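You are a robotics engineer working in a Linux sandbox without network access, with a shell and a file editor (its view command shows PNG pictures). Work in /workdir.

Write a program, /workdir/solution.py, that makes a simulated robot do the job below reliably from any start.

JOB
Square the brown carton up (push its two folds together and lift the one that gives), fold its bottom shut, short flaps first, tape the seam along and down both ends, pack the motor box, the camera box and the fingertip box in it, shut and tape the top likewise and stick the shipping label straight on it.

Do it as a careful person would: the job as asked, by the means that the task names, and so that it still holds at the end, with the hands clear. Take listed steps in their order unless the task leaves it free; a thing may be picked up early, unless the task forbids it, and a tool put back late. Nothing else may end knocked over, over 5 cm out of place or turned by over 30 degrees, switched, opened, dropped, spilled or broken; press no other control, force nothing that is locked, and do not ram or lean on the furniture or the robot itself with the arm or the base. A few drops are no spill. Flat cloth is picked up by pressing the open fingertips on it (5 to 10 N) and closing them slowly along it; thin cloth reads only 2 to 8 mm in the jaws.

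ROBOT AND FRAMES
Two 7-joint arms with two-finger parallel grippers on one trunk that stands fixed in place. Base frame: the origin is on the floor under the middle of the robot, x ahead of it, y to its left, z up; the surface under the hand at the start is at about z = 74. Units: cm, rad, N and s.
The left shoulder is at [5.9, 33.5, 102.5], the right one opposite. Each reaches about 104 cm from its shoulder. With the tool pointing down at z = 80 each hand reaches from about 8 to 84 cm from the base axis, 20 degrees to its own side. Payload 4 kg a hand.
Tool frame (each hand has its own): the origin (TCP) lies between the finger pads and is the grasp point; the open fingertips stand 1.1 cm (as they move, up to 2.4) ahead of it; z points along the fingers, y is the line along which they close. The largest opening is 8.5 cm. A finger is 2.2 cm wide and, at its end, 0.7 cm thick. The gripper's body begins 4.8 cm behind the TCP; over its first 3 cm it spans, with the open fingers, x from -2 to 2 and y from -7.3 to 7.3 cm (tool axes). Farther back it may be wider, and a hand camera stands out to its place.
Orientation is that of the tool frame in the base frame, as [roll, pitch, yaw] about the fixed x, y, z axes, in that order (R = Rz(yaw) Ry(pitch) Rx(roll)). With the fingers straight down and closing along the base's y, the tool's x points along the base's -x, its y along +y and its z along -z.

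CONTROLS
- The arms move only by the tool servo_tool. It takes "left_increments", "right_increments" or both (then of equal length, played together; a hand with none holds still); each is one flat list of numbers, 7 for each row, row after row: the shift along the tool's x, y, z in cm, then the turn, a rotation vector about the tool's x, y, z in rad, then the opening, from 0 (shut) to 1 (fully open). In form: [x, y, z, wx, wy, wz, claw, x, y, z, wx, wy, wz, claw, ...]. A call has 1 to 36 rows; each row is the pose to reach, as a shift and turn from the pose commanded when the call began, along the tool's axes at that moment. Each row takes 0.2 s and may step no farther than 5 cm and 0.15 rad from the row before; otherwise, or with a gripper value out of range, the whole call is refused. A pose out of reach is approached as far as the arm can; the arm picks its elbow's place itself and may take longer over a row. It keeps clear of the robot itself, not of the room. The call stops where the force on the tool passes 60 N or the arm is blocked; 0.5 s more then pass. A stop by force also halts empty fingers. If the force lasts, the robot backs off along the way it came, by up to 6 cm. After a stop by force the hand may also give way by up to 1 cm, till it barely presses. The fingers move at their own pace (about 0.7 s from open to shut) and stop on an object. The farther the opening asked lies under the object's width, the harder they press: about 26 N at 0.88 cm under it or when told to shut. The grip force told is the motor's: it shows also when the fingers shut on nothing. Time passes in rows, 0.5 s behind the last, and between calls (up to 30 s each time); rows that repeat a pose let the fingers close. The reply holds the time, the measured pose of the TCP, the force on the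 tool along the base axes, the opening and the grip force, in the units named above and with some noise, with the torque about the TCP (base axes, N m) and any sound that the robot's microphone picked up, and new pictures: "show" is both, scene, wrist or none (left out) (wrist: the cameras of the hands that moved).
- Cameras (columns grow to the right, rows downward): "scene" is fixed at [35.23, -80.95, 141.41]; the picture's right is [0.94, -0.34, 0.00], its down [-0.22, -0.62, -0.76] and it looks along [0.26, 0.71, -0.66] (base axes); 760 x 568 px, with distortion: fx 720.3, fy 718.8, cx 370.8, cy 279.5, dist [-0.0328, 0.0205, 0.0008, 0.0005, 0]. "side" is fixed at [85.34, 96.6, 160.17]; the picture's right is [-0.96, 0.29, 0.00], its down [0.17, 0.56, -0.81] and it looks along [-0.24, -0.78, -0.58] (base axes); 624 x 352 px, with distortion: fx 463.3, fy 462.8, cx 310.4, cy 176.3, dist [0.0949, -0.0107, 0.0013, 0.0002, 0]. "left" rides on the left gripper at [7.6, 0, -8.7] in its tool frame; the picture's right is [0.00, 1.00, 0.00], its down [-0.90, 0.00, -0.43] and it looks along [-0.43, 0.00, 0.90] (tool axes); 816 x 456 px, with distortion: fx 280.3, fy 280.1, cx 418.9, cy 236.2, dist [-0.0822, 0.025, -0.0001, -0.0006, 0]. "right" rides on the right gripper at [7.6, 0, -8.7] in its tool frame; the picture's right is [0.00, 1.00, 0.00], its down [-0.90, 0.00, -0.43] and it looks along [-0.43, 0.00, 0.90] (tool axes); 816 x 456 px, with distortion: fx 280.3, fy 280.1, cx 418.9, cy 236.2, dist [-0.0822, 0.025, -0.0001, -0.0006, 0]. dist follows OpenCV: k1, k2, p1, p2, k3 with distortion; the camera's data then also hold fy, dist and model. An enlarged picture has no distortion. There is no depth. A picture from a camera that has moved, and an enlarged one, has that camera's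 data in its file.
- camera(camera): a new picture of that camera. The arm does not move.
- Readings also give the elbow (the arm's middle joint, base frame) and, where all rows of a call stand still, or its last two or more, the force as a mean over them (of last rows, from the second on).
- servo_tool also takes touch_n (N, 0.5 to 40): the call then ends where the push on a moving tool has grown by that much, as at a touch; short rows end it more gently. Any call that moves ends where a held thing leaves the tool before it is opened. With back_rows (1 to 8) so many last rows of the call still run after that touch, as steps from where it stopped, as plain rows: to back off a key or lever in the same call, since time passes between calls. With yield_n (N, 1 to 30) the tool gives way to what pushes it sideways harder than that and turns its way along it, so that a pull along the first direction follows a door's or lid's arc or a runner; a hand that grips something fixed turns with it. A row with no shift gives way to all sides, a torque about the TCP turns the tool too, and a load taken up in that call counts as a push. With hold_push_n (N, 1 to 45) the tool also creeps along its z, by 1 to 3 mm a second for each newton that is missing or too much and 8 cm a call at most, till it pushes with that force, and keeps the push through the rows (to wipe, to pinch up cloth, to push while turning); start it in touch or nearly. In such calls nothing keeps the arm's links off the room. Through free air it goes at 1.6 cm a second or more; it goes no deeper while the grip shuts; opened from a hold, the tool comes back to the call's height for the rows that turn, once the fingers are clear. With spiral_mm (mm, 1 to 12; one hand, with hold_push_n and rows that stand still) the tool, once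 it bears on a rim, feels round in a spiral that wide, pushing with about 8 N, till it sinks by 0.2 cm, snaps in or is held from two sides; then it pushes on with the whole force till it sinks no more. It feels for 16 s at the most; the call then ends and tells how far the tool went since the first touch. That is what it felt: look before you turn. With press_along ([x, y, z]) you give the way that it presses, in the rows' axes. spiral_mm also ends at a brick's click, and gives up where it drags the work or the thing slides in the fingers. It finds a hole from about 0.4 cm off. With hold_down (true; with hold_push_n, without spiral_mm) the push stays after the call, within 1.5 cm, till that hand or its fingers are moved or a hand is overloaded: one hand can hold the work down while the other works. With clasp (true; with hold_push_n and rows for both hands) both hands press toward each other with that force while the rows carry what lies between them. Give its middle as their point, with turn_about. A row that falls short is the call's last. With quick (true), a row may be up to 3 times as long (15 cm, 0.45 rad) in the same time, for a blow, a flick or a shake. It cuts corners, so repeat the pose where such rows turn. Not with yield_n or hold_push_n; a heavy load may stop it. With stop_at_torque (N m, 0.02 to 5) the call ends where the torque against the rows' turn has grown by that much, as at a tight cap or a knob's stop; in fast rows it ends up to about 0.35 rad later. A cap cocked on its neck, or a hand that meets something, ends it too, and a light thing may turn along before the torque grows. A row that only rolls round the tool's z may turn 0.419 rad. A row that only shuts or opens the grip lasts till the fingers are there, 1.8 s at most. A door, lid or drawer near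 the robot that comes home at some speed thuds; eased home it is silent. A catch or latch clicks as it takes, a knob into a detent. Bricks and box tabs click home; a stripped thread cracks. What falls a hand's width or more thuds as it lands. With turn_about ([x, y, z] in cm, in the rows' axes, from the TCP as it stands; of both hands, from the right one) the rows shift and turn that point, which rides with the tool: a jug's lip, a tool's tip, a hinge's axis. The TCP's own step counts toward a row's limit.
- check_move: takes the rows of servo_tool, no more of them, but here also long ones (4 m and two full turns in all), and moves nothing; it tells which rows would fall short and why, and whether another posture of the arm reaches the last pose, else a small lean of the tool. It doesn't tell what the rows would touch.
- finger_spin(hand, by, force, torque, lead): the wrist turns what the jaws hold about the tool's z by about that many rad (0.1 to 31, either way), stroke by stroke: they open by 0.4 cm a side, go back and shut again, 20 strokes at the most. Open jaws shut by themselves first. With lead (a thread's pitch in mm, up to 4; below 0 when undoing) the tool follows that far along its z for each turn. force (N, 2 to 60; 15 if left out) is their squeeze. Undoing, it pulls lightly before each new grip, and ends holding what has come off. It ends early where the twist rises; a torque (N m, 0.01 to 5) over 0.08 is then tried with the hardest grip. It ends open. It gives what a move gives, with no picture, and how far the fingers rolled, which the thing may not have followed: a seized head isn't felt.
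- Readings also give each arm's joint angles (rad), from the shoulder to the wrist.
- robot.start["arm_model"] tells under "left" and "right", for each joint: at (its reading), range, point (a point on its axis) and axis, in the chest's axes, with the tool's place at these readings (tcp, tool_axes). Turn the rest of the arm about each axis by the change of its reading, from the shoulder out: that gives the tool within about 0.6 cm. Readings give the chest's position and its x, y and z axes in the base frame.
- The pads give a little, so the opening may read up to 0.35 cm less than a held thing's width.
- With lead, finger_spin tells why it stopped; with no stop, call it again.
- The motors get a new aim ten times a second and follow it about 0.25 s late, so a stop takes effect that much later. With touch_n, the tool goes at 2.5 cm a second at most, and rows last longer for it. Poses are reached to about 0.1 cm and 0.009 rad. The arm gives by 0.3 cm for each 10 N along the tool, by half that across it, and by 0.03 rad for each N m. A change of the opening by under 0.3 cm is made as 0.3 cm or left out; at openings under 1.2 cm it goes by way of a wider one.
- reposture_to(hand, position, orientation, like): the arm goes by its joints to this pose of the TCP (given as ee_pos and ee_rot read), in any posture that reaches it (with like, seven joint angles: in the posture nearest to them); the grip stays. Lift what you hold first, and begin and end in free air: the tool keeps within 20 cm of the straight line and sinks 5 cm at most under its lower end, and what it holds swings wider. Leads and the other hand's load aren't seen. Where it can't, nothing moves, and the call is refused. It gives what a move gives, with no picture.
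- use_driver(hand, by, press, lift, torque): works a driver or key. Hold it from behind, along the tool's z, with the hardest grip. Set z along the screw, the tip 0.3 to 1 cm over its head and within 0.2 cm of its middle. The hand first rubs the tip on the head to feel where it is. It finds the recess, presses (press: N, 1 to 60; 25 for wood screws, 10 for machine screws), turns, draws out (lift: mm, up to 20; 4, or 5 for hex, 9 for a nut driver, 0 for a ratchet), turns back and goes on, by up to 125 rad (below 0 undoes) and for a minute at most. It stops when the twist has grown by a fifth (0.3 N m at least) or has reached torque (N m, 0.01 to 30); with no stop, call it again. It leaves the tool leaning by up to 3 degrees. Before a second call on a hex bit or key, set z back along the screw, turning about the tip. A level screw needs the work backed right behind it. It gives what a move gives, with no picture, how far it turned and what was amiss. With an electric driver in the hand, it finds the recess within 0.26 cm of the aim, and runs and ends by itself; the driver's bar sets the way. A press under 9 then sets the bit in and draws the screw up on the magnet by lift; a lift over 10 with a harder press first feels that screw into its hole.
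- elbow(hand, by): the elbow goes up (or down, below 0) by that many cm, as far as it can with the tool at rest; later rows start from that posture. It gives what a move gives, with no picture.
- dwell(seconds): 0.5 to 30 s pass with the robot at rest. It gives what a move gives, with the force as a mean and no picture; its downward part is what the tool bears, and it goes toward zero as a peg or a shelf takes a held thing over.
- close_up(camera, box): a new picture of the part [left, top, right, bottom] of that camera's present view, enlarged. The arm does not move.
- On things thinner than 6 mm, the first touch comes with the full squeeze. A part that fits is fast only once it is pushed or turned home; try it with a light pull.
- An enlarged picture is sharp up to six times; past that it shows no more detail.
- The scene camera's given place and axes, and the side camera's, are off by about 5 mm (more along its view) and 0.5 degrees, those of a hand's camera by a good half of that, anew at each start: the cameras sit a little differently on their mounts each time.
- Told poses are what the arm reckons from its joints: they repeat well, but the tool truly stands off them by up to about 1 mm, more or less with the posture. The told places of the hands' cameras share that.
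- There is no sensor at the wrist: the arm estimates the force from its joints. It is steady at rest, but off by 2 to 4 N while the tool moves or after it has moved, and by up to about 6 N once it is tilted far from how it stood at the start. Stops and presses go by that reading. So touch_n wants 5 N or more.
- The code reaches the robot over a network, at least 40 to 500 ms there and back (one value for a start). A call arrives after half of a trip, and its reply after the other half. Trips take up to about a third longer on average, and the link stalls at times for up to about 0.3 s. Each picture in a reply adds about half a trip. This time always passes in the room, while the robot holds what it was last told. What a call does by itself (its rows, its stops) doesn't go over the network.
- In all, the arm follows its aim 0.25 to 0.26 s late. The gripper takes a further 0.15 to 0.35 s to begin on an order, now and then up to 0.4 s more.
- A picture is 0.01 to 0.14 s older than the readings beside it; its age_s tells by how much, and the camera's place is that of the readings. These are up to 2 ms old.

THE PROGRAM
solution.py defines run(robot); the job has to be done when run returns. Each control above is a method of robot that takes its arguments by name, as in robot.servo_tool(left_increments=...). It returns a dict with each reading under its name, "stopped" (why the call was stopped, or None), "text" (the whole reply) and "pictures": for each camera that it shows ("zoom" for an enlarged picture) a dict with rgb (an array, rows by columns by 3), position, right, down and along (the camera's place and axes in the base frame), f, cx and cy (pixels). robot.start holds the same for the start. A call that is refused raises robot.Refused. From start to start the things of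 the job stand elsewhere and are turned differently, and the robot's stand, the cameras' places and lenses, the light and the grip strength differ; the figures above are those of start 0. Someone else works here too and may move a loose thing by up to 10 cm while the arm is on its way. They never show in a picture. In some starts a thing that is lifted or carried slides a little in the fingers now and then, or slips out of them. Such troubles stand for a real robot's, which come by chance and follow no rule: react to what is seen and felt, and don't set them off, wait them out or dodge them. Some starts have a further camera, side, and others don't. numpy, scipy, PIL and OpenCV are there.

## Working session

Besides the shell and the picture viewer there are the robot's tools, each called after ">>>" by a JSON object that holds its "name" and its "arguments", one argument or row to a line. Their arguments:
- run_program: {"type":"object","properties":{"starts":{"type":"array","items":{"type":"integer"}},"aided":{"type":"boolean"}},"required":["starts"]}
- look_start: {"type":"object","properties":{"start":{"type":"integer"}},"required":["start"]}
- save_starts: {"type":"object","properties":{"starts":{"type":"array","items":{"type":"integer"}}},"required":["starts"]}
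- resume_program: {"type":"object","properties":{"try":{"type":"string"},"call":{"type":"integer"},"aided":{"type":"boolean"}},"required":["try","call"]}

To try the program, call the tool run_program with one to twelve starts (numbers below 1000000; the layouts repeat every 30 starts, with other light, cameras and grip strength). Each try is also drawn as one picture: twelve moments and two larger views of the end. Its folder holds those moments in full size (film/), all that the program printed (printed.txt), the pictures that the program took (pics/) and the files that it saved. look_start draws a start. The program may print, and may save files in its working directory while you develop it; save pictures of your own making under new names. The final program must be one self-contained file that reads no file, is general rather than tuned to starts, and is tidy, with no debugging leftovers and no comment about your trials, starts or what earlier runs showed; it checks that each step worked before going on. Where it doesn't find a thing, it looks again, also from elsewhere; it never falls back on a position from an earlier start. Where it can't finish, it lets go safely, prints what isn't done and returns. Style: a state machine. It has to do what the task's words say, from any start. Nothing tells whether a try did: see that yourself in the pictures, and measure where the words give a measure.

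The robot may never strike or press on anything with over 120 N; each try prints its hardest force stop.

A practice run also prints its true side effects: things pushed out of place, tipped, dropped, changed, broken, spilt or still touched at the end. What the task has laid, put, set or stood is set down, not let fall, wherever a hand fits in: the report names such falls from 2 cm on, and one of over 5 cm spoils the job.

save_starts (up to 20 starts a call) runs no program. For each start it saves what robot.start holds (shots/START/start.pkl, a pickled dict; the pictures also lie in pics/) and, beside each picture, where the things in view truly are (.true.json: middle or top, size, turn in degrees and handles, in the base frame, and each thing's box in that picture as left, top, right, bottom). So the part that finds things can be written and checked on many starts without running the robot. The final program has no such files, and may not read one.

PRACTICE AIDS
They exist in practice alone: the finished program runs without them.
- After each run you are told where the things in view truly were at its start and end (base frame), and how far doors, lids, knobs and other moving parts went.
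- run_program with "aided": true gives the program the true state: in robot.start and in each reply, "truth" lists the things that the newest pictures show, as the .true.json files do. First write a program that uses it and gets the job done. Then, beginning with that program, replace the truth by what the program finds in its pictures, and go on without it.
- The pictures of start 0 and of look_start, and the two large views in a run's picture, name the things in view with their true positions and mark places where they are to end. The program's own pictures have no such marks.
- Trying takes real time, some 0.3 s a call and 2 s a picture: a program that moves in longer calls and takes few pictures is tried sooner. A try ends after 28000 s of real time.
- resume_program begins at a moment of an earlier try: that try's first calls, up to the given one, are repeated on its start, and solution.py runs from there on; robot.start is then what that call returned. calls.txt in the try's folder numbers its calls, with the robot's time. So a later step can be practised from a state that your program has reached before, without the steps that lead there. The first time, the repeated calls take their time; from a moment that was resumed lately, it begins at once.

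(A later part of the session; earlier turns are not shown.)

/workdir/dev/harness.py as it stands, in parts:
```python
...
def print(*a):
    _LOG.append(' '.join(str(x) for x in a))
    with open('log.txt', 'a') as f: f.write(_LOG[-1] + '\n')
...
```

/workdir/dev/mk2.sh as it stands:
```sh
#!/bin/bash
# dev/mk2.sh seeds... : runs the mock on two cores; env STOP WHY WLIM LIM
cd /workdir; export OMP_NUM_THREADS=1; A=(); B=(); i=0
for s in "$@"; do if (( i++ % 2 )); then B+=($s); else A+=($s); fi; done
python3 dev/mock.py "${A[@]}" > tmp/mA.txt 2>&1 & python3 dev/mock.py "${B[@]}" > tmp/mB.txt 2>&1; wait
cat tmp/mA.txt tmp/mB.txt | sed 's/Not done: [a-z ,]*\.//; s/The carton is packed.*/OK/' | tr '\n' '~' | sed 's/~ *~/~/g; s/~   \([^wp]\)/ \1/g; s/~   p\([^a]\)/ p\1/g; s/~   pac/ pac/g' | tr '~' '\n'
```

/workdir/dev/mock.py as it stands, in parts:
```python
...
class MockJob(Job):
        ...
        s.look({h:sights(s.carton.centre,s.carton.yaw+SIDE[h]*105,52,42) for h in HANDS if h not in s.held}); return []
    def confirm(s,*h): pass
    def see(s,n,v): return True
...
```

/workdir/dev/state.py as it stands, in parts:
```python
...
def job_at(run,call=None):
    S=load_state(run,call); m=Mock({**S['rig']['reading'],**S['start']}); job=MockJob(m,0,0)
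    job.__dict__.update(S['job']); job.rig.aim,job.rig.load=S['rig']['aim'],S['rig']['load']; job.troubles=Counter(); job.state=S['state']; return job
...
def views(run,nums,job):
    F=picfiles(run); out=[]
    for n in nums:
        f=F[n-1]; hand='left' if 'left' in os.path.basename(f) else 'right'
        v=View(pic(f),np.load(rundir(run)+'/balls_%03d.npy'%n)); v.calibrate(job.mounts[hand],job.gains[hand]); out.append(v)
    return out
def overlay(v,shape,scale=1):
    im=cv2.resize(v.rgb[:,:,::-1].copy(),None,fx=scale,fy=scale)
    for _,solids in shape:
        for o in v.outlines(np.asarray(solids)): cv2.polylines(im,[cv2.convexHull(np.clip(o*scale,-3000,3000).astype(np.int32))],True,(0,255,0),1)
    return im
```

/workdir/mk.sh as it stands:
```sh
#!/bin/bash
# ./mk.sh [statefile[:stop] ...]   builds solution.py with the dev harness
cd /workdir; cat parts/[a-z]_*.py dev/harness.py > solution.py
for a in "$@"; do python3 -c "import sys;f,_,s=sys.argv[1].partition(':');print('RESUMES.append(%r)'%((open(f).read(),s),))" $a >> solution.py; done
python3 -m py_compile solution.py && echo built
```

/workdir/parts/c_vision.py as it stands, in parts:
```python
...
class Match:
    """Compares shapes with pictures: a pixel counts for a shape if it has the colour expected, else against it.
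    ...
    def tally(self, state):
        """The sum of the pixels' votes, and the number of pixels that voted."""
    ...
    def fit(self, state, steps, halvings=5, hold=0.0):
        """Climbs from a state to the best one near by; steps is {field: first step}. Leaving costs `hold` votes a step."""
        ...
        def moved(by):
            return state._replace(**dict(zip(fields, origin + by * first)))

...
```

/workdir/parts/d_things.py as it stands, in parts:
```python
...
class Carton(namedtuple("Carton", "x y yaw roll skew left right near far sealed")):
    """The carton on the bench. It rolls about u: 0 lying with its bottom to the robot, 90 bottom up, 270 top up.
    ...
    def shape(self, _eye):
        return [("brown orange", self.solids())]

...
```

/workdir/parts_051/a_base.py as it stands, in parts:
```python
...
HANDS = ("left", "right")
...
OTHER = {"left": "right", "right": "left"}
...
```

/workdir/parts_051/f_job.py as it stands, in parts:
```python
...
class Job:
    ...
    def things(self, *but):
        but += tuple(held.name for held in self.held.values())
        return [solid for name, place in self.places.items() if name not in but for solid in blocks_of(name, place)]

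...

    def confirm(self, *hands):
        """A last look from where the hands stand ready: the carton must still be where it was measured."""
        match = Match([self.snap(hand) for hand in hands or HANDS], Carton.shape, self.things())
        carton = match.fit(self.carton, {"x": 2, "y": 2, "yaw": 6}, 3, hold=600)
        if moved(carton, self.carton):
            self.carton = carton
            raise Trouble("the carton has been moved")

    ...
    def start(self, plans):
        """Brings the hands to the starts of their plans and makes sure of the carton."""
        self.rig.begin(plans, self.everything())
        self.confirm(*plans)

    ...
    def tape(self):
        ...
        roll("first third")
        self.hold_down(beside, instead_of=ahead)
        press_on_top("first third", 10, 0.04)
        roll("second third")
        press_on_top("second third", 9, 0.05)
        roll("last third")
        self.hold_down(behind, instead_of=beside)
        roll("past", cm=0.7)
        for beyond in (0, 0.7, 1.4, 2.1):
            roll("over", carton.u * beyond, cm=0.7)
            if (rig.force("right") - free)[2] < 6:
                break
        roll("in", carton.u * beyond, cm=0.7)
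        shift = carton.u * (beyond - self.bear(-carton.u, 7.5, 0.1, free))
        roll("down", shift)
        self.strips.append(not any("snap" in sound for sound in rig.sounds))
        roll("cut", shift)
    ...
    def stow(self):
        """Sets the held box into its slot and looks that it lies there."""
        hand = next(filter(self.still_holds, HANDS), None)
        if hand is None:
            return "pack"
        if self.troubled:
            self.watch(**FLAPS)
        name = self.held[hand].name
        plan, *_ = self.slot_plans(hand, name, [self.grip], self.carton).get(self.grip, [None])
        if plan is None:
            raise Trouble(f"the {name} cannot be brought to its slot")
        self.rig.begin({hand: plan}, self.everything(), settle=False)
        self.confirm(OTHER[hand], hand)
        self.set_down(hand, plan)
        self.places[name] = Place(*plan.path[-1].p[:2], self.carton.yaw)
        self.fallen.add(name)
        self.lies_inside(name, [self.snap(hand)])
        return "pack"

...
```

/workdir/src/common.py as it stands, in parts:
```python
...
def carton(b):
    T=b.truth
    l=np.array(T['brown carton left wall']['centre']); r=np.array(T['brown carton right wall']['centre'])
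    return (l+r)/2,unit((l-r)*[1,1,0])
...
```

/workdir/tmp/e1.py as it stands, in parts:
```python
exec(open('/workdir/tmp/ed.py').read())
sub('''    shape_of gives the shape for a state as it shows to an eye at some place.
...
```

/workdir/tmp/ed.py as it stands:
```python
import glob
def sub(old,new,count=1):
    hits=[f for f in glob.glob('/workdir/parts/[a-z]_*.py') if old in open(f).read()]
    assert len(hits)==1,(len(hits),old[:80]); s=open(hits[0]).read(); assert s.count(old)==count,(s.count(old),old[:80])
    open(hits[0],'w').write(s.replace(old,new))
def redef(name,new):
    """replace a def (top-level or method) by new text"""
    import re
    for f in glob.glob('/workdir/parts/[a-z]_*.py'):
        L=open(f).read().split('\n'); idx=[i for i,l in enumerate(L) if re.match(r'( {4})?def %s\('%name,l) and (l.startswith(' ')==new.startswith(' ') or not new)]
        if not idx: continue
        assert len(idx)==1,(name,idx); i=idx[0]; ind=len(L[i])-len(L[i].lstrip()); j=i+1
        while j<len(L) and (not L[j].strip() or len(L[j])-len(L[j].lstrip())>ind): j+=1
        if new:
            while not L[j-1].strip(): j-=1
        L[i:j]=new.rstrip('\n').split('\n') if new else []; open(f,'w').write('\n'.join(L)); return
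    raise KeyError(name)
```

```bash
cd /workdir; grep -n "meets nothing" runs/049_start26/log.txt; grep -E "^(==|[a-z]|  #[0-9]+ [0-9]+s tape|  > measure)" runs/049_start26/log.txt | cut -c1-130 | sed -n '1,200p' | awk '/== tape/{c++} c>=1' | head -90
```

```text
120:tape: the right hand meets nothing to press on
== tape  call 220  t 513  cpu 10
  > measure_grip True Grip(-5.8 0.7 45.0 0.0 -1.0)
  #222 515s tape:8 repo l[46.2, -16.7, 106.8] F[-2.0, 2.0, -1.0] w8.52 
  #223 520s tape:8 repo r[42.2, -56.7, 90.3] F[-2.0, 0.0, -5.0] w2.20 
  #224 525s tape:8 repo r[51.8, -54.4, 98.8] F[-0.0, 0.0, -5.0] w2.20 
  #225 528s tape:8 repo r[52.9, -50.0, 101.0] F[-0.0, -2.0, -3.0] w2.20 
  #226 532s tape:8 repo r[52.5, -41.6, 103.1] F[-2.0, -1.0, -3.0] w2.20 
  #227 534s tape:8 repo r[52.3, -42.9, 110.7] F[-1.0, -1.0, -5.0] w2.20 
  #228 535s tape:8 S l[46.1, -16.6, 106.7] F[-2.0, 2.0, 3.0] w8.52 r[52.3, -42.9, 110.7] F[-2.0, -1.0, -5.0] w2.20 
  #230 537s tape:10 S l[46.1, -16.6, 106.7] F[-2.0, 2.0, 3.0] w8.52 
  #231 538s tape:10 S l[46.1, -16.8, 96.6] F[-1.0, 1.0, 7.0] w8.56 
  #232 540s tape:10 S l[46.1, -16.8, 94.8] F[-2.0, 2.0, 15.0] w8.72 
  > measure_grip True Grip(-6.1 0.7 45.4 0.0 -1.0)
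  #234 542s tape:23 S r[51.3, -39.8, 106.4] F[-2.0, -1.0, -4.0] w2.20 
  #235 544s tape:25 S r[50.8, -37.4, 106.4] F[0.0, -2.0, -4.0] w2.20 
  #236 545s tape:26 S r[50.7, -37.0, 106.4] F[-2.0, -2.0, -4.0] w2.20 
  #237 546s tape:26 S r[50.6, -36.7, 106.4] F[-1.0, -4.0, -5.0] w2.20 
  #238 548s tape:26 S r[50.5, -36.4, 106.4] F[-1.0, -4.0, -5.0] w2.20 
  #239 549s tape:26 S r[50.4, -36.2, 106.4] F[2.0, -4.0, -4.0] w2.20 
  #240 550s tape:26 S r[50.3, -36.0, 106.5] F[2.0, -6.0, -6.0] w2.20 
  #241 552s tape:27 S r[50.1, -35.2, 109.4] F[1.0, -8.0, -5.0] w2.20 heard: rip 
  #242 555s tape:29 S r[49.1, -30.5, 115.0] F[-2.0, -3.0, 1.0] w2.20 heard: rip 
  #243 556s tape:30 S r[49.0, -30.5, 115.0] F[-1.0, -4.0, 4.0] w2.20 
  #244 558s tape:30 S r[49.0, -30.4, 114.9] F[-1.0, -3.0, 6.0] w2.20 
  #245 561s tape:31 S r[46.5, -21.0, 113.8] F[-2.0, -2.0, 5.0] w2.20 heard: rip, rip 
  #246 562s tape:32 S l[46.1, -16.6, 98.6] F[0.0, 2.0, -1.0] w8.52 STOP stopped in row 3 (left hand): the held thing left the tool
  #247 563s tape:32 S l[46.1, -16.6, 100.8] F[1.0, 0.0, -0.0] w8.52 
  #248 566s tape:32 S l[46.0, -16.8, 100.8] F[-0.0, 1.0, -1.0] w0.00 
  #249 571s tape:32 repo l[54.9, -16.0, 100.8] F[-2.0, 3.0, -1.0] w0.00 
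  #250 572s tape:32 S l[54.8, -16.1, 100.8] F[-2.0, 1.0, -0.0] w0.00 
  #251 573s tape:32 S l[54.9, -16.0, 97.1] F[-3.0, 1.0, -1.0] w0.00 
  #252 575s tape:32 S l[54.8, -16.0, 95.8] F[-3.0, 2.0, 11.0] w0.00 
  #253 576s tape:33 S r[46.5, -20.9, 113.8] F[-2.0, -1.0, 3.0] w2.20 
  #254 577s tape:33 S r[46.5, -20.8, 113.8] F[-2.0, -0.0, 6.0] w2.20 
  #255 580s tape:34 S r[44.1, -12.0, 111.8] F[-0.0, -2.0, 8.0] w2.24 heard: rip 
  #256 581s tape:35 S r[44.2, -12.0, 111.9] F[-1.0, -2.0, 6.0] w2.24 
  #257 584s tape:36 S r[41.7, -2.8, 109.8] F[0.0, -1.0, 6.0] w2.24 heard: rip, rip 
  #258 586s tape:37 S l[54.8, -16.1, 101.8] F[0.0, 0.0, -2.0] w0.00 
  #259 587s tape:37 S l[54.8, -16.1, 101.8] F[0.0, 0.0, -2.0] w0.00 
  #260 589s tape:37 repo l[63.6, -10.6, 116.5] F[-2.0, 1.0, 0.0] w0.00 
  #261 590s tape:37 repo l[58.3, -17.6, 114.4] F[-0.0, 1.0, -2.0] w0.00 
  #262 592s tape:37 repo l[51.8, -27.6, 106.7] F[-0.0, 3.0, -0.0] w0.00 
  #263 594s tape:37 S l[51.9, -27.7, 106.6] F[-2.0, 0.0, -2.0] w8.52 
  #264 595s tape:37 S l[51.8, -27.6, 96.3] F[-0.0, 0.0, -0.0] w8.52 
  #265 597s tape:37 S l[51.8, -27.7, 94.9] F[-4.0, 6.0, 14.0] w8.56 
  #266 599s tape:38 S r[41.0, -0.2, 109.9] F[-1.0, -1.0, 4.0] w2.24 heard: rip 
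  #267 601s tape:40 S r[41.0, 0.0, 109.0] F[-1.0, -0.0, 13.0] w2.36 heard: rip 
  #268 602s tape:40 S r[40.9, 0.6, 108.9] F[0.0, -2.0, 10.0] w2.40 heard: rip 
  #269 603s tape:40 S r[40.7, 1.3, 108.8] F[1.0, -2.0, 7.0] w2.44 
  #270 604s tape:40 S r[40.6, 1.9, 108.8] F[2.0, -2.0, 6.0] w2.44 
  #271 606s tape:43 S r[40.8, 1.0, 108.4] F[1.0, -1.0, 11.0] w2.56 heard: rip 
  #272 607s tape:44 S r[40.9, 0.7, 108.4] F[-1.0, -2.0, 11.0] w2.56 
  #273 608s tape:44 S r[41.0, 0.4, 108.4] F[-2.0, 2.0, 12.0] w2.56 
  #274 610s tape:44 S r[41.1, 0.0, 108.4] F[-2.0, 2.0, 12.0] w2.56 
  #275 611s tape:44 S r[41.2, -0.3, 108.3] F[-1.0, 2.0, 11.0] w2.56 
  #276 612s tape:44 S r[41.2, -0.7, 108.2] F[-1.0, 2.0, 10.0] w2.60 heard: rip 
  #277 613s tape:44 S r[41.3, -1.0, 108.3] F[-1.0, 2.0, 9.0] w2.60 
  #278 615s tape:44 S r[41.4, -1.3, 108.3] F[-2.0, 1.0, 9.0] w2.60 
tape: the right hand meets nothing to press on
== tape  call 281  t 622  cpu 13
  > measure_grip True Grip(-6.2 1.0 42.8 0.0 -1.0)
  #288 638s tape:8 repo l[45.7, -15.4, 106.8] F[-1.0, 1.0, 0.0] w8.52 
  #289 641s tape:8 repo r[41.4, -44.5, 111.6] F[-1.0, -2.0, -3.0] w2.20 
  #290 643s tape:8 repo r[46.8, -43.1, 111.3] F[-1.0, -0.0, -6.0] w2.20 
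  #291 645s tape:8 repo r[52.3, -41.7, 111.0] F[-2.0, -2.0, -5.0] w2.20 
  #292 646s tape:8 S l[45.7, -15.4, 106.7] F[1.0, 2.0, -0.0] w8.52 r[52.3, -41.8, 111.1] F[-1.0, -2.0, -6.0] w2.20 
  #294 647s tape:10 S l[45.7, -15.4, 106.7] F[1.0, 2.0, -1.0] w8.52 
  #295 649s tape:10 S l[45.7, -15.4, 96.2] F[-1.0, 2.0, 0.0] w8.52 
  #296 651s tape:10 S l[45.8, -15.4, 94.9] F[-1.0, 5.0, 19.0] w8.56 
  > measure_grip True Grip(-6.1 1.0 42.8 0.0 -1.0)
  #298 653s tape:23 S r[51.3, -38.5, 106.5] F[0.0, 1.0, -3.0] w2.20 
  #299 654s tape:25 S r[50.6, -36.3, 106.6] F[-1.0, -6.0, -6.0] w2.20 
  #300 656s tape:27 S r[50.4, -35.6, 109.6] F[-0.0, -5.0, -6.0] w2.20 
  #301 659s tape:29 S r[49.1, -31.1, 114.9] F[-1.0, -2.0, 2.0] w2.20 heard: rip, rip 
  #302 660s tape:30 S r[49.1, -31.2, 114.9] F[-1.0, -2.0, 4.0] w2.20 
  #303 662s tape:30 S r[49.1, -31.1, 114.9] F[-1.0, -1.0, 5.0] w2.20 
  #304 663s tape:30 S r[49.2, -31.1, 114.9] F[-1.0, -2.0, 7.0] w2.20 
  #305 666s tape:31 S r[45.9, -20.1, 113.7] F[-1.0, -3.0, 4.0] w2.24 heard: rip, rip 
  #306 668s tape:32 S l[45.7, -15.4, 100.7] F[-0.0, 1.0, -2.0] w8.52 
  #307 670s tape:32 S l[45.7, -15.4, 100.7] F[-0.0, 2.0, -1.0] w0.00 
  #308 673s tape:32 repo l[61.0, -11.4, 103.0] F[-0.0, 1.0, -2.0] w0.00 
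  #309 674s tape:32 repo l[61.6, -6.0, 99.5] F[0.0, 2.0, -0.0] w0.00 
  #310 676s tape:32 repo l[54.5, -14.7, 100.8] F[0.0, 2.0, -1.0] w0.00 
  #311 678s tape:32 S l[54.5, -14.7, 100.8] F[-2.0, 1.0, -2.0] w0.00 
  #312 679s tape:32 S l[54.4, -14.7, 97.1] F[-2.0, 1.0, 0.0] w0.00 
  #313 680s tape:32 S l[54.4, -14.6, 95.8] F[0.0, 2.0, 13.0] w0.00 
  #314 683s tape:34 S r[43.2, -10.8, 112.1] F[0.0, -2.0, 6.0] w2.24 heard: rip, rip 
  #315 686s tape:36 S r[40.5, -1.8, 110.0] F[-1.0, 0.0, 2.0] w2.24 heard: rip, rip 
  #316 688s tape:37 S l[54.4, -14.7, 101.8] F[-2.0, 0.0, -1.0] w0.00 
  #317 689s tape:37 S l[54.5, -14.7, 101.8] F[-2.0, 0.0, -1.0] w0.00 
```

```bash
cd /workdir; python3 - <<'EOF'
exec(open('/workdir/tmp/ed.py').read())
sub("for beyond in (0, 0.7, 1.4, 2.1):","for beyond in np.arange(0, 4, 0.7):")
EOF
grep -E "^(==|[a-z]|  > (watch|confirm|agree|lies))|STOP|pic" runs/051_start6/log.txt | cut -c1-210 | sed -n '1,70p' | awk '/== stow/{c++} c>=1' | head -44
```

```text
== stow  call 324  t 823  cpu 5
  #328 pic8 left
  #329 pic9 right
  > confirm TROUBLE 
stow: the carton has been moved
== stow  call 330  t 831  cpu 6
  #332 pic10 left
  > agreement 0.97 Carton(48.2 -29.6 6.4 -90.0 92.4 -0.4 -4.6 -0.6 5.0 1.0)
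  > watch Carton(48.2 -29.6 6.4 -90.0 92.4 -0.4 -4.6 -0.6 5.0 1.0) true ([47.9, -30.1, 79.2], 7.0, 'btf:1 bw:92 fbf:90 ftf:1 lbf:90 ltf:-0 lw:88 rtf:-0 rw:88')
  #336 pic11 left
  #337 pic12 right
  > confirm 
  #339 846s set_down:5 S r[43.5, -26.8, 80.9] F[-1.0, -1.0, 0.0] w3.48 STOP stopped in row 11 (right hand): the force on the tool changed by as much as was asked; the commanded pose now lies on the row's line, 
  #342 pic13 right
  > lies_inside camera box True Place(43.2 -27.0 6.6 2.3 90.0 90.0) true ([43.6, -26.7, 78.0], 101.0)
== pack  call 342  t 851  cpu 9
  #345 pic14 left
  #346 pic15 right
  > agreement 0.93 Carton(48.1 -29.9 6.0 -90.0 92.4 0.0 7.8 -0.4 4.8 1.0)
  > watch Carton(48.1 -29.9 6.0 -90.0 92.4 0.0 7.8 -0.4 4.8 1.0) true ([47.9, -30.1, 79.2], 7.0, 'bbf:90 btf:1 bw:92 fbf:90 ftf:1 lbf:90 ltf:-0 lw:88 rbf:90 rtf:-0 rw:88')
  #348 pic16 left
  > agreement 0.91 Place(52.7 -8.2 18.5)
  #349 867s pick:2 repo l[42.0, 46.1, 112.0] F[0.0, 2.0, 0.0] w4.23 
  #350 870s pick:2 repo r[53.8, -29.0, 109.3] F[-0.0, 1.0, -1.0] w4.41 
  #351 875s pick:2 repo r[49.0, -1.2, 98.7] F[-0.0, 0.0, -0.0] w4.41 
  #352 876s pick:2 repo r[52.7, -8.2, 90.7] F[-0.0, -0.0, -0.0] w4.41 
  #353 877s pick:2 S r[52.7, -8.2, 90.7] F[0.0, -1.0, 0.0] w5.80 
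  #354 878s pick:3 S r[52.6, -8.2, 83.7] F[-0.0, -1.0, 0.0] w5.80 
  #355 pic17 right
  > agreement 0.94 Place(52.6 -8.1 18.1)
  #356 880s pick:6 S r[52.6, -8.1, 80.7] F[0.0, -0.0, -1.0] w5.80 
  #357 882s pick:7 S r[52.6, -8.1, 76.7] F[0.0, 0.0, 0.0] w5.80 
  #358 884s pick:9 S r[52.6, -8.2, 76.7] F[0.0, 1.0, 0.0] w4.00 
  #359 886s pick:13 S r[52.6, -8.1, 90.7] F[-0.0, -0.0, -1.0] w4.00 
== stow  call 359  t 886  cpu 12
  #363 pic18 left
  #364 pic19 right
  > confirm TROUBLE 
stow: the carton has been moved
== stow  call 365  t 894  cpu 13
  #367 pic20 left
  > agreement 0.98 Carton(48.9 -30.0 10.9 -90.0 92.4 1.8 4.2 -1.2 9.2 1.0)
  > watch Carton(48.9 -30.0 10.9 -90.0 92.4 1.8 4.2 -1.2 9.2 1.0) true ([47.9, -30.1, 79.2], 7.0, 'bbf:90 btf:1 bw:92 fbf:90 ftf:1 lbf:90 ltf:-0 lw:88 rtf:-0 rw:88')
  #371 pic21 left
```

```bash
cd /workdir; ./mk.sh; cat > tmp/h12.py <<'EOF'
exec(open('/workdir/dev/state.py').read())
ims=[]
for call,nums in ((324,[8,9]),(359,[18,19])):
    job=job_at('051_start6',call); V=views('051_start6',nums,job)
    print(np.round(job.carton[:],1))
    for vs in (V,V[:1],V[1:]):
        m=Match(vs,Carton.shape,job.things()); c=m.fit(job.carton,{"x": 2, "y": 2, "yaw": 6}, 3, hold=600)
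        print('  ',np.round(c[:3],1),np.round(m.tally(job.carton)),np.round(m.tally(c)))
    for v in V: ims.append(overlay(v,job.carton.shape(0)))
cv2.imwrite('tmp/o.png',np.vstack([np.hstack(ims[:2]),np.hstack(ims[2:])]))
EOF
python3 tmp/h12.py
```

```text
built
[ 48.  -29.9   5.4 -90.   92.4  -0.8   9.    0.1   3.9   1. ]
   [ 48.2 -31.2   6.1] [71500. 86009.] [77645. 86731.]
   [ 48.  -29.9   5.4] [0. 0.] [0. 0.]
   [ 48.2 -31.2   6.1] [71500. 86009.] [77645. 86731.]
[ 48.1 -29.9   6.  -90.   92.4   0.    7.8  -0.4   4.8   1. ]
   [ 46.3 -30.9   6. ] [ 85595. 104299.] [ 92269. 105906.]
   [ 48.1 -29.9   6. ] [0. 0.] [0. 0.]
   [ 46.3 -30.9   6. ] [ 85595. 104299.] [ 92269. 105906.]
```

View /workdir/tmp/o.png

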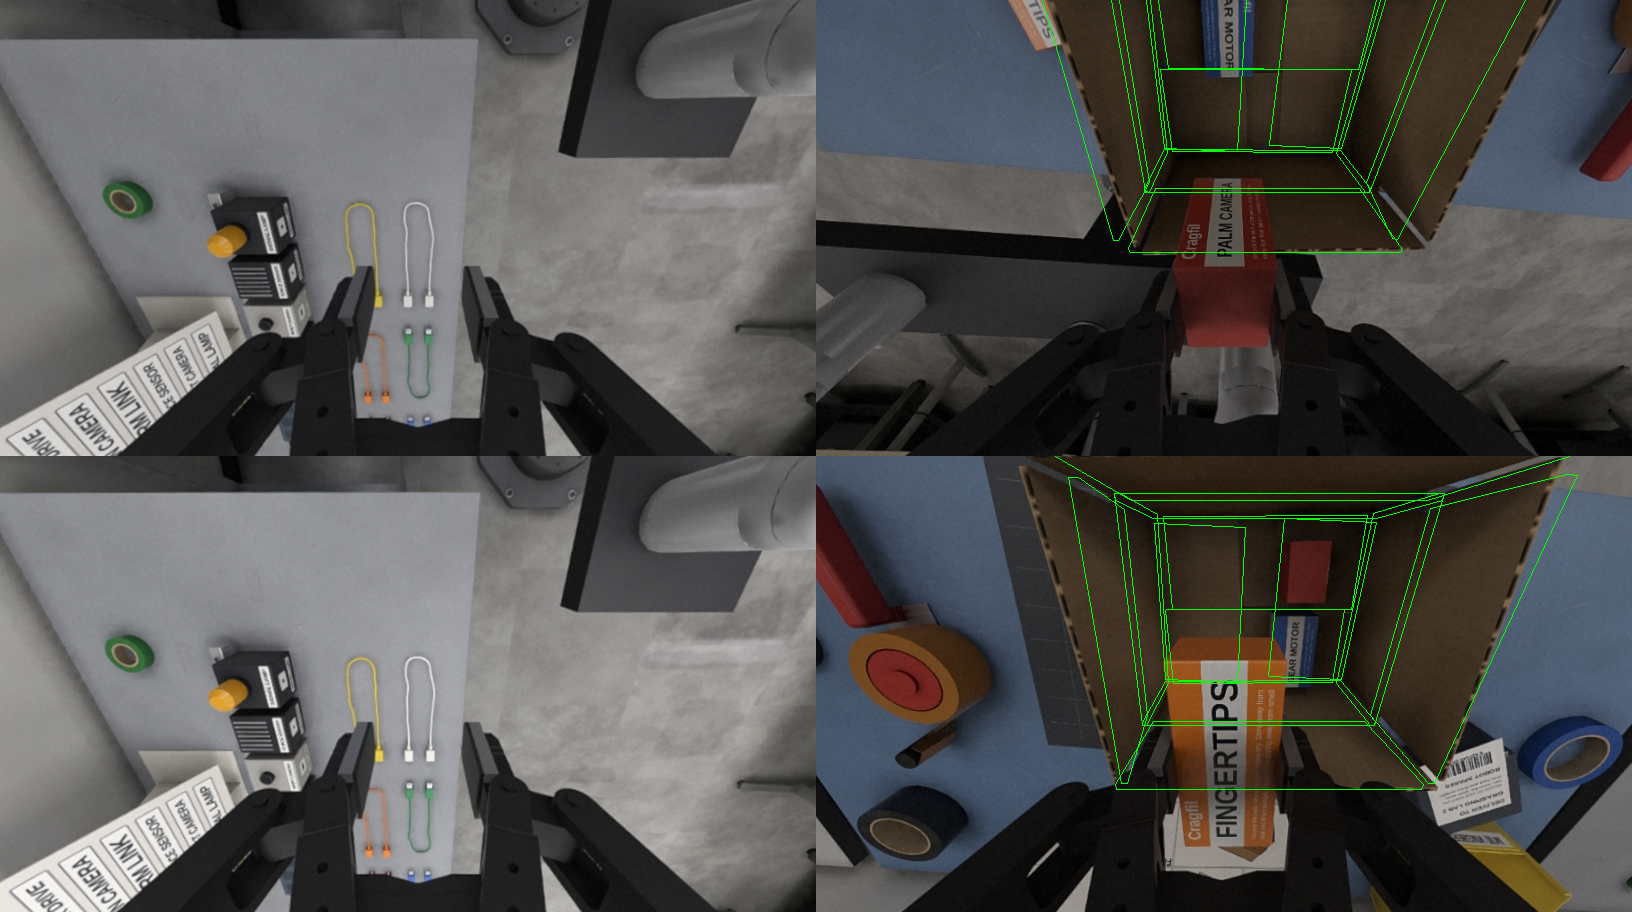

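```bash
cd /workdir; python3 - <<'EOF'
exec(open('/workdir/tmp/ed.py').read())
sub("def confirm(self, *hands):","def confirm(self, *hands, slack=1):")
sub("        if moved(carton, self.carton):\n            self.carton = carton","        if moved(carton, self.carton, slack=slack):\n            self.carton = carton")
sub("self.confirm(OTHER[hand], hand)","self.confirm(OTHER[hand], hand, slack=2)")
sub("self.confirm(*plans)","self.confirm(*plans)")
sub("for hand in hands or HANDS], Carton.shape","for hand in hands], Carton.shape")
EOF
sed -i 's/def confirm(s,\*h): pass/def confirm(s,*h,**k): pass/' dev/mock.py
./mk.sh runs/048_start10/state_168_fetch_gun.txt:check_tape runs/047_start20/state_173_*.txt:turn runs/047_start16/state_243_*.txt:turn runs/047_start25/state_345_*.txt:fold_short; ls runs/047_start20/state_173* runs/047_start16/state_243* runs/047_start25/state_345*
(LIM=9 nohup dev/mk2.sh $(seq 0 29) > tmp/mock_all.txt 2>&1 &) ; grep -c . dev/load.py; cat dev/load.py | head -20
```

```text
built
runs/047_start16/state_243_fetch_gun.txt
runs/047_start20/state_173_fetch_gun.txt
runs/047_start25/state_345_pack.txt
runs/047_start25/state_345_stow.txt
17
import pickle,json,glob,re,sys,time,os
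for f in sorted(glob.glob('/workdir/parts/[a-z]_*.py')): exec(compile(open(f).read(),f,'exec'))
sys.path.insert(0,'/workdir/tmp')
def pic(path):
    d=json.load(open(path[:-4]+'.json')); d['rgb']=cv2.imread(path)[:,:,::-1].copy(); return d
def start_of(s): return pickle.load(open(f'/workdir/shots/{s}/start.pkl','rb'))
def truth(s):
    T={}
    for f in glob.glob(f'/workdir/shots/{s%30}/pics/*.true.json'):
        for t in json.load(open(f))['things']: T[t['name']]=t
    return T
def survey037(s):
    class R_: start=start_of(s)
    rig=Rig(R_); d=f'/workdir/runs/037_start{s}'
    Q=[np.array(re.findall(r'\[(.*?)\]',l)[1].split(),float) for l in open(d+'/printed.txt') if l.startswith(('left','right'))]
    B=[np.vstack([rig.balls(h) for h in HANDS])]+[np.vstack([rig.arms['left'].balls(Q[k],1.),rig.arms['right'].balls(Q[k+1],1.)]) for k in (0,2)]
    return {h:[View(pic(p),b) for p,b in zip(sorted(glob.glob(d+f'/pics/*_{h}.png')),B)] for h in HANDS}Traceback (most recent call last):
  File "<string>", line 1, in <module>
    import sys;f,_,s=sys.argv[1].partition(':');print('RESUMES.append(%r)'%((open(f).read(),s),))
                                                                             ~~~~^^^
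FileNotFoundError: [Errno 2] No such file or directory: 'runs/047_start20/state_173_*.txt'
Traceback (most recent call last):
  File "<string>", line 1, in <module>
    import sys;f,_,s=sys.argv[1].partition(':');print('RESUMES.append(%r)'%((open(f).read(),s),))
                                                                             ~~~~^^^
FileNotFoundError: [Errno 2] No such file or directory: 'runs/047_start16/state_243_*.txt'
Traceback (most recent call last):
  File "<string>", line 1, in <module>
    import sys;f,_,s=sys.argv[1].partition(':');print('RESUMES.append(%r)'%((open(f).read(),s),))
                                                                             ~~~~^^^
FileNotFoundError: [Errno 2] No such file or directory: 'runs/047_start25/state_345_*.txt'
```

```bash
cd /workdir; S="runs/048_start10/state_168_fetch_gun.txt:check_tape runs/047_start20/state_173_fetch_gun.txt:turn runs/047_start16/state_243_fetch_gun.txt:turn runs/047_start25/state_345_pack.txt:fold_short"; ./mk.sh $S; for s in $S; do grep -o "'clock': [0-9.]*" ${s%%:*} | head -1; done; sed -n '1,3p;$p' runs/048_start10/calls.txt | cut -c1-150; grep -E "^ *168" runs/048_start10/calls.txt | cut -c1-150
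```

```text
built
'clock': 466.2
'clock': 403.3
'clock': 586.3
'clock': 1039.1
1 1.1 s servo_tool
2 1.5 s camera
3 2.0 s camera
358 917.8 s reposture_to
168 466.2 s servo_tool
```

>>> {"name": "resume_program", "arguments": {
  "try": "048_start10",
  "call": 168,
  "aided": true
}}

```text
start 10: the program ran to its end; ended at 1078 s after 242 calls; force stops 0; side effects: none; picture: runs/052_start10/film.png
truly, at the start (base frame, cm): brown carton middle [42.5, -10.9, 74.2], turned -90.0 degrees; motor box middle [34.6, 29.6, 76.0], turned 46.0 degrees; brown carton inside top [38.0, -10.9, 83.4], turned -90.0 degrees; camera box middle [28.1, 7.8, 75.7], turned -62.0 degrees; fingertip box middle [42.6, 16.1, 75.5], turned -121.0 degrees; shipping label middle [54.0, 13.0, 81.5], turned -90.0 degrees; brown carton back top flap middle [52.2, -29.1, 75.2], turned to 0.0 degrees (shut 90.0, open 0.0); brown carton back wall middle [42.5, -29.1, 75.2], turned to 178.0 degrees (shut 90.0, open 0.0); brown carton right top flap middle [51.8, -31.0, 74.5], turned to -0.0 degrees (shut 90.0, open 0.0); brown carton front top flap middle [52.2, -10.9, 74.2], turned to 0.0 degrees (shut 90.0, open 0.0); brown carton right wall middle [42.5, -31.0, 74.5], turned to 2.0 degrees (shut 90.0, open 0.0); brown carton left top flap middle [51.8, -9.0, 74.9], turned to 0.0 degrees (shut 90.0, open 0.0); label feeder middle [56.6, 13.0, 77.7], turned -90.0 degrees; brown carton left wall middle [42.5, -9.0, 74.9], turned to 2.0 degrees (shut 90.0, open 0.0); brown carton back bottom flap middle [32.8, -29.1, 75.2], turned to 0.0 degrees (shut 90.0, open 0.0); masking tape middle [53.5, 32.0, 75.2], turned -90.0 degrees
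truly, at the end (base frame, cm): brown carton middle [38.8, -19.5, 88.2], turned -72.0 degrees; motor box middle [34.6, 29.6, 76.0], turned 46.0 degrees; brown carton inside top [47.7, -16.7, 92.7], turned -72.0 degrees; camera box middle [28.1, 7.8, 75.7], turned -62.0 degrees; fingertip box middle [42.6, 16.1, 75.5], turned -121.0 degrees; shipping label middle [54.0, 13.0, 81.5], turned -90.0 degrees; red tape gun middle [45.7, -54.7, 76.9], turned 9.0 degrees; pen pot middle [46.5, -71.7, 78.9], turned -86.0 degrees; brown carton right wall middle [51.2, -27.6, 88.2], turned to 88.2 degrees (shut 90.0, open 0.0); brown carton right top flap middle [51.1, -27.5, 79.0], turned to 1.1 degrees (shut 90.0, open 0.0); brown carton right bottom flap middle [49.9, -23.2, 92.6], turned to 94.3 degrees (shut 90.0, open 0.0); brown carton front bottom flap middle [43.2, -18.1, 93.3], turned to 90.4 degrees (shut 90.0, open 0.0); brown carton front top flap middle [38.9, -19.5, 78.6], turned to 0.8 degrees (shut 90.0, open 0.0); duct tape middle [76.5, -65.0, 76.4], turned -90.0 degrees; masking tape middle [53.5, 32.0, 75.2], turned -90.0 degrees; brown carton back bottom flap middle [52.3, -15.8, 93.3], turned to 90.4 degrees (shut 90.0, open 0.0)
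truly, parts that move: brown carton back top flap turns from 90 (shut) to 0 (open) degrees: 0 at the start, 0 to 1.5 on the way, 1.3 at the end; brown carton back wall turns from 90 (shut) to 0 (open) degrees: 178 at the start, 91.7 to 178 on the way, 91.8 at the end; brown carton right top flap turns from 90 (shut) to 0 (open) degrees: -0 at the start, -0 to 1.2 on the way, 1.1 at the end; brown carton front top flap turns from 90 (shut) to 0 (open) degrees: 0 at the start, 0 to 1.2 on the way, 0.8 at the end; brown carton right wall turns from 90 (shut) to 0 (open) degrees: 2 at the start, 2 to 88.3 on the way, 88.2 at the end; brown carton left top flap turns from 90 (shut) to 0 (open) degrees: 0 at the start, 0 to 0 on the way, -0 at the end; brown carton left wall turns from 90 (shut) to 0 (open) degrees: 2 at the start, 2 to 88.3 on the way, 88.2 at the end; brown carton back bottom flap turns from 90 (shut) to 0 (open) degrees: 0 at the start, 0 to 90.4 on the way, 90.4 at the end
fetch_gun: stopped (right hand): the held thing left the tool; the commanded pose is now the measured one
return_gun: stopped (right hand): the held thing left the tool; the commanded pose is now the measured one
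The gun has slipped from the jaws.
stopped for dev
```

>>> {"name": "resume_program", "arguments": {
  "try": "047_start20",
  "call": 173,
  "aided": true
}}

```text
start 20: the program ran to its end; ended at 635 s after 106 calls; force stops 0; side effects: none; picture: runs/053_start20/film.png
truly, at the start (base frame, cm): brown carton middle [48.6, -19.6, 74.2], turned -92.0 degrees; motor box middle [37.1, 8.0, 76.0], turned -82.0 degrees; brown carton inside top [44.1, -19.4, 83.4], turned -92.0 degrees; camera box middle [50.1, 12.0, 75.7], turned -98.0 degrees; fingertip box middle [52.5, 1.1, 75.5], turned -172.0 degrees; shipping label middle [65.0, -0.4, 81.5], turned -112.0 degrees; brown carton back wall middle [48.0, -37.7, 75.2], turned to 178.0 degrees (shut 90.0, open 0.0); brown carton back top flap middle [57.7, -38.0, 75.2], turned to 0.0 degrees (shut 90.0, open 0.0); brown carton right wall middle [47.9, -39.7, 74.5], turned to 2.0 degrees (shut 90.0, open 0.0); brown carton right top flap middle [57.2, -39.9, 74.5], turned to -0.0 degrees (shut 90.0, open 0.0); brown carton back bottom flap middle [38.3, -37.4, 75.2], turned to 0.0 degrees (shut 90.0, open 0.0); brown carton right bottom flap middle [38.7, -39.4, 74.5], turned to -0.0 degrees (shut 90.0, open 0.0); brown carton front top flap middle [58.3, -19.9, 74.2], turned to 0.0 degrees (shut 90.0, open 0.0); brown carton left wall middle [48.6, -17.6, 74.9], turned to 2.0 degrees (shut 90.0, open 0.0); brown carton left top flap middle [57.9, -17.9, 74.9], turned to 0.0 degrees (shut 90.0, open 0.0); masking tape middle [63.5, 22.0, 75.2], turned -90.0 degrees
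truly, at the end (base frame, cm): brown carton middle [38.7, -24.9, 88.2], turned -71.0 degrees; motor box middle [37.1, 8.0, 76.0], turned -82.0 degrees; brown carton inside top [47.5, -21.9, 92.7], turned -71.0 degrees; camera box middle [50.1, 12.0, 75.7], turned -98.0 degrees; fingertip box middle [52.5, 1.1, 75.5], turned -172.0 degrees; shipping label middle [65.0, -0.4, 81.5], turned -112.0 degrees; red tape gun middle [55.8, -64.6, 76.9], turned 9.0 degrees; pen pot middle [57.5, -82.0, 78.9], turned -90.0 degrees; brown carton left wall middle [44.0, -11.6, 88.2], turned to 87.9 degrees (shut 90.0, open 0.0); masking tape middle [63.5, 22.0, 75.2], turned -90.0 degrees; brown carton left bottom flap middle [45.4, -16.0, 92.7], turned to 92.7 degrees (shut 90.0, open 0.0); label feeder middle [67.4, -1.3, 77.7], turned -112.0 degrees; brown carton back bottom flap middle [52.1, -21.0, 93.3], turned to 90.3 degrees (shut 90.0, open 0.0); brown carton left top flap middle [44.0, -11.6, 79.0], turned to 0.0 degrees (shut 90.0, open 0.0); brown carton back wall middle [56.5, -19.6, 88.2], turned to 92.1 degrees (shut 90.0, open 0.0); brown carton right wall middle [51.2, -32.8, 88.2], turned to 87.9 degrees (shut 90.0, open 0.0)
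truly, parts that move: brown carton back wall turns from 90 (shut) to 0 (open) degrees: 178 at the start, 45 to 178 on the way, 92.1 at the end; brown carton back top flap turns from 90 (shut) to 0 (open) degrees: 0 at the start, -0.3 to 1.4 on the way, -0.3 at the end; brown carton right wall turns from 90 (shut) to 0 (open) degrees: 2 at the start, 2 to 135 on the way, 87.9 at the end; brown carton right top flap turns from 90 (shut) to 0 (open) degrees: -0 at the start, -0 to -0 on the way, 0 at the end; brown carton back bottom flap turns from 90 (shut) to 0 (open) degrees: 0 at the start, 0 to 90.4 on the way, 90.3 at the end; brown carton right bottom flap turns from 90 (shut) to 0 (open) degrees: -0 at the start, -0 to 161 on the way, 94.1 at the end; brown carton front top flap turns from 90 (shut) to 0 (open) degrees: 0 at the start, 0 to 1.5 on the way, 0.6 at the end; brown carton left wall turns from 90 (shut) to 0 (open) degrees: 2 at the start, 2 to 135 on the way, 87.9 at the end
stopped for dev
```

>>> {"name": "resume_program", "arguments": {
  "try": "047_start16",
  "call": 243,
  "aided": true
}}

```text
start 16: the program ran to its end; ended at 819 s after 120 calls; force stops 0; side effects: none; picture: runs/054_start16/film.png
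truly, at the start (base frame, cm): brown carton middle [35.4, -11.0, 74.2], turned -85.0 degrees; motor box middle [30.2, 6.5, 76.0], turned -48.0 degrees; brown carton inside top [31.0, -11.4, 83.4], turned -85.0 degrees; camera box middle [40.0, 26.5, 75.7], turned 129.0 degrees; fingertip box middle [42.8, 12.6, 75.5], turned 118.0 degrees; shipping label middle [53.6, 13.8, 81.5], turned -83.0 degrees; label feeder middle [56.2, 14.1, 77.7], turned -83.0 degrees; brown carton left top flap middle [44.5, -8.3, 74.9], turned to 0.0 degrees (shut 90.0, open 0.0); brown carton front top flap middle [45.1, -10.1, 74.2], turned to 0.0 degrees (shut 90.0, open 0.0); brown carton left wall middle [35.3, -9.1, 74.9], turned to 2.0 degrees (shut 90.0, open 0.0); brown carton back top flap middle [46.7, -28.3, 75.2], turned to 0.0 degrees (shut 90.0, open 0.0); brown carton back wall middle [37.0, -29.1, 75.2], turned to 178.0 degrees (shut 90.0, open 0.0); brown carton right top flap middle [46.4, -30.2, 74.5], turned to -0.0 degrees (shut 90.0, open 0.0); brown carton right wall middle [37.2, -31.0, 74.5], turned to 2.0 degrees (shut 90.0, open 0.0); masking tape middle [53.5, 32.0, 75.2], turned -90.0 degrees; brown carton left bottom flap middle [26.0, -9.9, 74.9], turned to 0.0 degrees (shut 90.0, open 0.0)
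truly, at the end (base frame, cm): brown carton middle [38.8, -18.5, 88.2], turned -76.0 degrees; motor box middle [30.2, 6.5, 76.0], turned -48.0 degrees; brown carton inside top [47.8, -16.2, 92.7], turned -76.0 degrees; camera box middle [40.0, 26.5, 75.7], turned 129.0 degrees; fingertip box middle [42.8, 12.6, 75.5], turned 118.0 degrees; shipping label middle [53.6, 13.8, 81.5], turned -83.0 degrees; red tape gun middle [45.9, -54.8, 76.9], turned 9.0 degrees; pen pot middle [47.5, -72.0, 78.9], turned -90.0 degrees; masking tape middle [53.5, 32.0, 75.2], turned -90.0 degrees; label feeder middle [56.2, 14.1, 77.7], turned -83.0 degrees; brown carton left wall middle [45.2, -5.7, 88.2], turned to 87.9 degrees (shut 90.0, open 0.0); brown carton left bottom flap middle [46.2, -10.2, 92.6], turned to 93.7 degrees (shut 90.0, open 0.0); brown carton right wall middle [50.6, -27.4, 88.2], turned to 87.9 degrees (shut 90.0, open 0.0); brown carton right bottom flap middle [49.7, -22.9, 92.7], turned to 92.8 degrees (shut 90.0, open 0.0); brown carton left top flap middle [45.2, -5.7, 79.0], turned to 0.0 degrees (shut 90.0, open 0.0)
truly, parts that move: brown carton left top flap turns from 90 (shut) to 0 (open) degrees: 0 at the start, 0 to 0 on the way, 0 at the end; brown carton front top flap turns from 90 (shut) to 0 (open) degrees: 0 at the start, 0 to 1 on the way, 0.4 at the end; brown carton left wall turns from 90 (shut) to 0 (open) degrees: 2 at the start, 2 to 135 on the way, 87.9 at the end; brown carton back top flap turns from 90 (shut) to 0 (open) degrees: 0 at the start, 0 to 2.2 on the way, 1.3 at the end; brown carton back wall turns from 90 (shut) to 0 (open) degrees: 178 at the start, 45 to 178 on the way, 92.1 at the end; brown carton right top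 flap turns from 90 (shut) to 0 (open) degrees: -0 at the start, -0 to 1.1 on the way, 1 at the end; brown carton right wall turns from 90 (shut) to 0 (open) degrees: 2 at the start, 2 to 135 on the way, 87.9 at the end; brown carton left bottom flap turns from 90 (shut) to 0 (open) degrees: 0 at the start, 0 to 161.2 on the way, 93.7 at the end
stopped for dev
```

>>> {"name": "resume_program", "arguments": {
  "try": "047_start25",
  "call": 345,
  "aided": true
}}

```text
start 25: the program ran to its end; ended at 1364 s after 102 calls; force stops 1, the hardest at 69 N; side effects: pk motor was dropped, not set down; motor box was let fall 23 cm into its place; picture: runs/055_start25/film.png
truly, at the start (base frame, cm): brown carton middle [42.0, -13.2, 74.2], turned -89.0 degrees; motor box middle [40.6, 14.0, 76.0], turned 15.0 degrees; brown carton inside top [37.5, -13.3, 83.4], turned -89.0 degrees; camera box middle [47.7, 5.9, 75.7], turned 94.0 degrees; fingertip box middle [48.5, 29.1, 75.5], turned 101.0 degrees; shipping label middle [59.2, 14.0, 81.5], turned -70.0 degrees; brown carton left top flap middle [51.2, -11.2, 74.9], turned to 0.0 degrees (shut 90.0, open 0.0); brown carton front top flap middle [51.7, -13.1, 74.2], turned to 0.0 degrees (shut 90.0, open 0.0); brown carton back top flap middle [51.9, -31.3, 75.2], turned to 0.0 degrees (shut 90.0, open 0.0); brown carton left wall middle [42.0, -11.3, 74.9], turned to 2.0 degrees (shut 90.0, open 0.0); brown carton back wall middle [42.3, -31.4, 75.2], turned to 178.0 degrees (shut 90.0, open 0.0); brown carton right top flap middle [51.6, -33.2, 74.5], turned to -0.0 degrees (shut 90.0, open 0.0); brown carton right wall middle [42.3, -33.4, 74.5], turned to 2.0 degrees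 (shut 90.0, open 0.0); masking tape middle [58.5, 32.0, 75.2], turned -90.0 degrees; brown carton left bottom flap middle [32.7, -11.5, 74.9], turned to 0.0 degrees (shut 90.0, open 0.0); label feeder middle [61.6, 14.9, 77.7], turned -70.0 degrees
truly, at the end (base frame, cm): brown carton middle [51.9, -16.5, 88.2], turned -36.0 degrees; motor box middle [44.4, 7.6, 76.0], turned -7.0 degrees; brown carton inside top [57.4, -9.0, 92.7], turned -36.0 degrees; camera box middle [50.9, 13.0, 75.7], turned 92.0 degrees; fingertip box middle [48.5, 29.1, 75.5], turned 101.0 degrees; shipping label middle [59.2, 14.0, 81.5], turned -70.0 degrees; brown carton front bottom flap middle [54.6, -12.8, 93.3], turned to 90.2 degrees (shut 90.0, open 0.0); red tape gun middle [63.7, -32.0, 80.2], turned 143.0 degrees; masking tape middle [58.5, 32.0, 75.2], turned -90.0 degrees; brown carton right bottom flap middle [63.0, -13.0, 92.6], turned to 93.7 degrees (shut 90.0, open 0.0); pen pot middle [52.6, -72.5, 78.9], turned -92.0 degrees
truly, parts that move: brown carton left top flap turns from 90 (shut) to 0 (open) degrees: 0 at the start, -1.3 to 0.4 on the way, -1.3 at the end; brown carton front top flap turns from 90 (shut) to 0 (open) degrees: 0 at the start, 0 to 5 on the way, 4.2 at the end; brown carton back top flap turns from 90 (shut) to 0 (open) degrees: 0 at the start, -3.3 to 0.7 on the way, -0.5 at the end; brown carton left wall turns from 90 (shut) to 0 (open) degrees: 2 at the start, 2 to 135 on the way, 88.2 at the end; brown carton back wall turns from 90 (shut) to 0 (open) degrees: 178 at the start, 45 to 178 on the way, 91.8 at the end; brown carton right top flap turns from 90 (shut) to 0 (open) degrees: -0 at the start, -0 to 0.5 on the way, 0.5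 at the end; brown carton right wall turns from 90 (shut) to 0 (open) degrees: 2 at the start, 2 to 135 on the way, 88.2 at the end; brown carton left bottom flap turns from 90 (shut) to 0 (open) degrees: 0 at the start, 0 to 158.3 on the way, 92.9 at the end
pack: there is no place to work on the carton
pack: the motor box is not seen
pack: the motor box is not seen
pack: the motor box is not seen
Not done: pack the motor box, pack the camera box, pack the fingertip box, shut the top, tape the top, stick t
```

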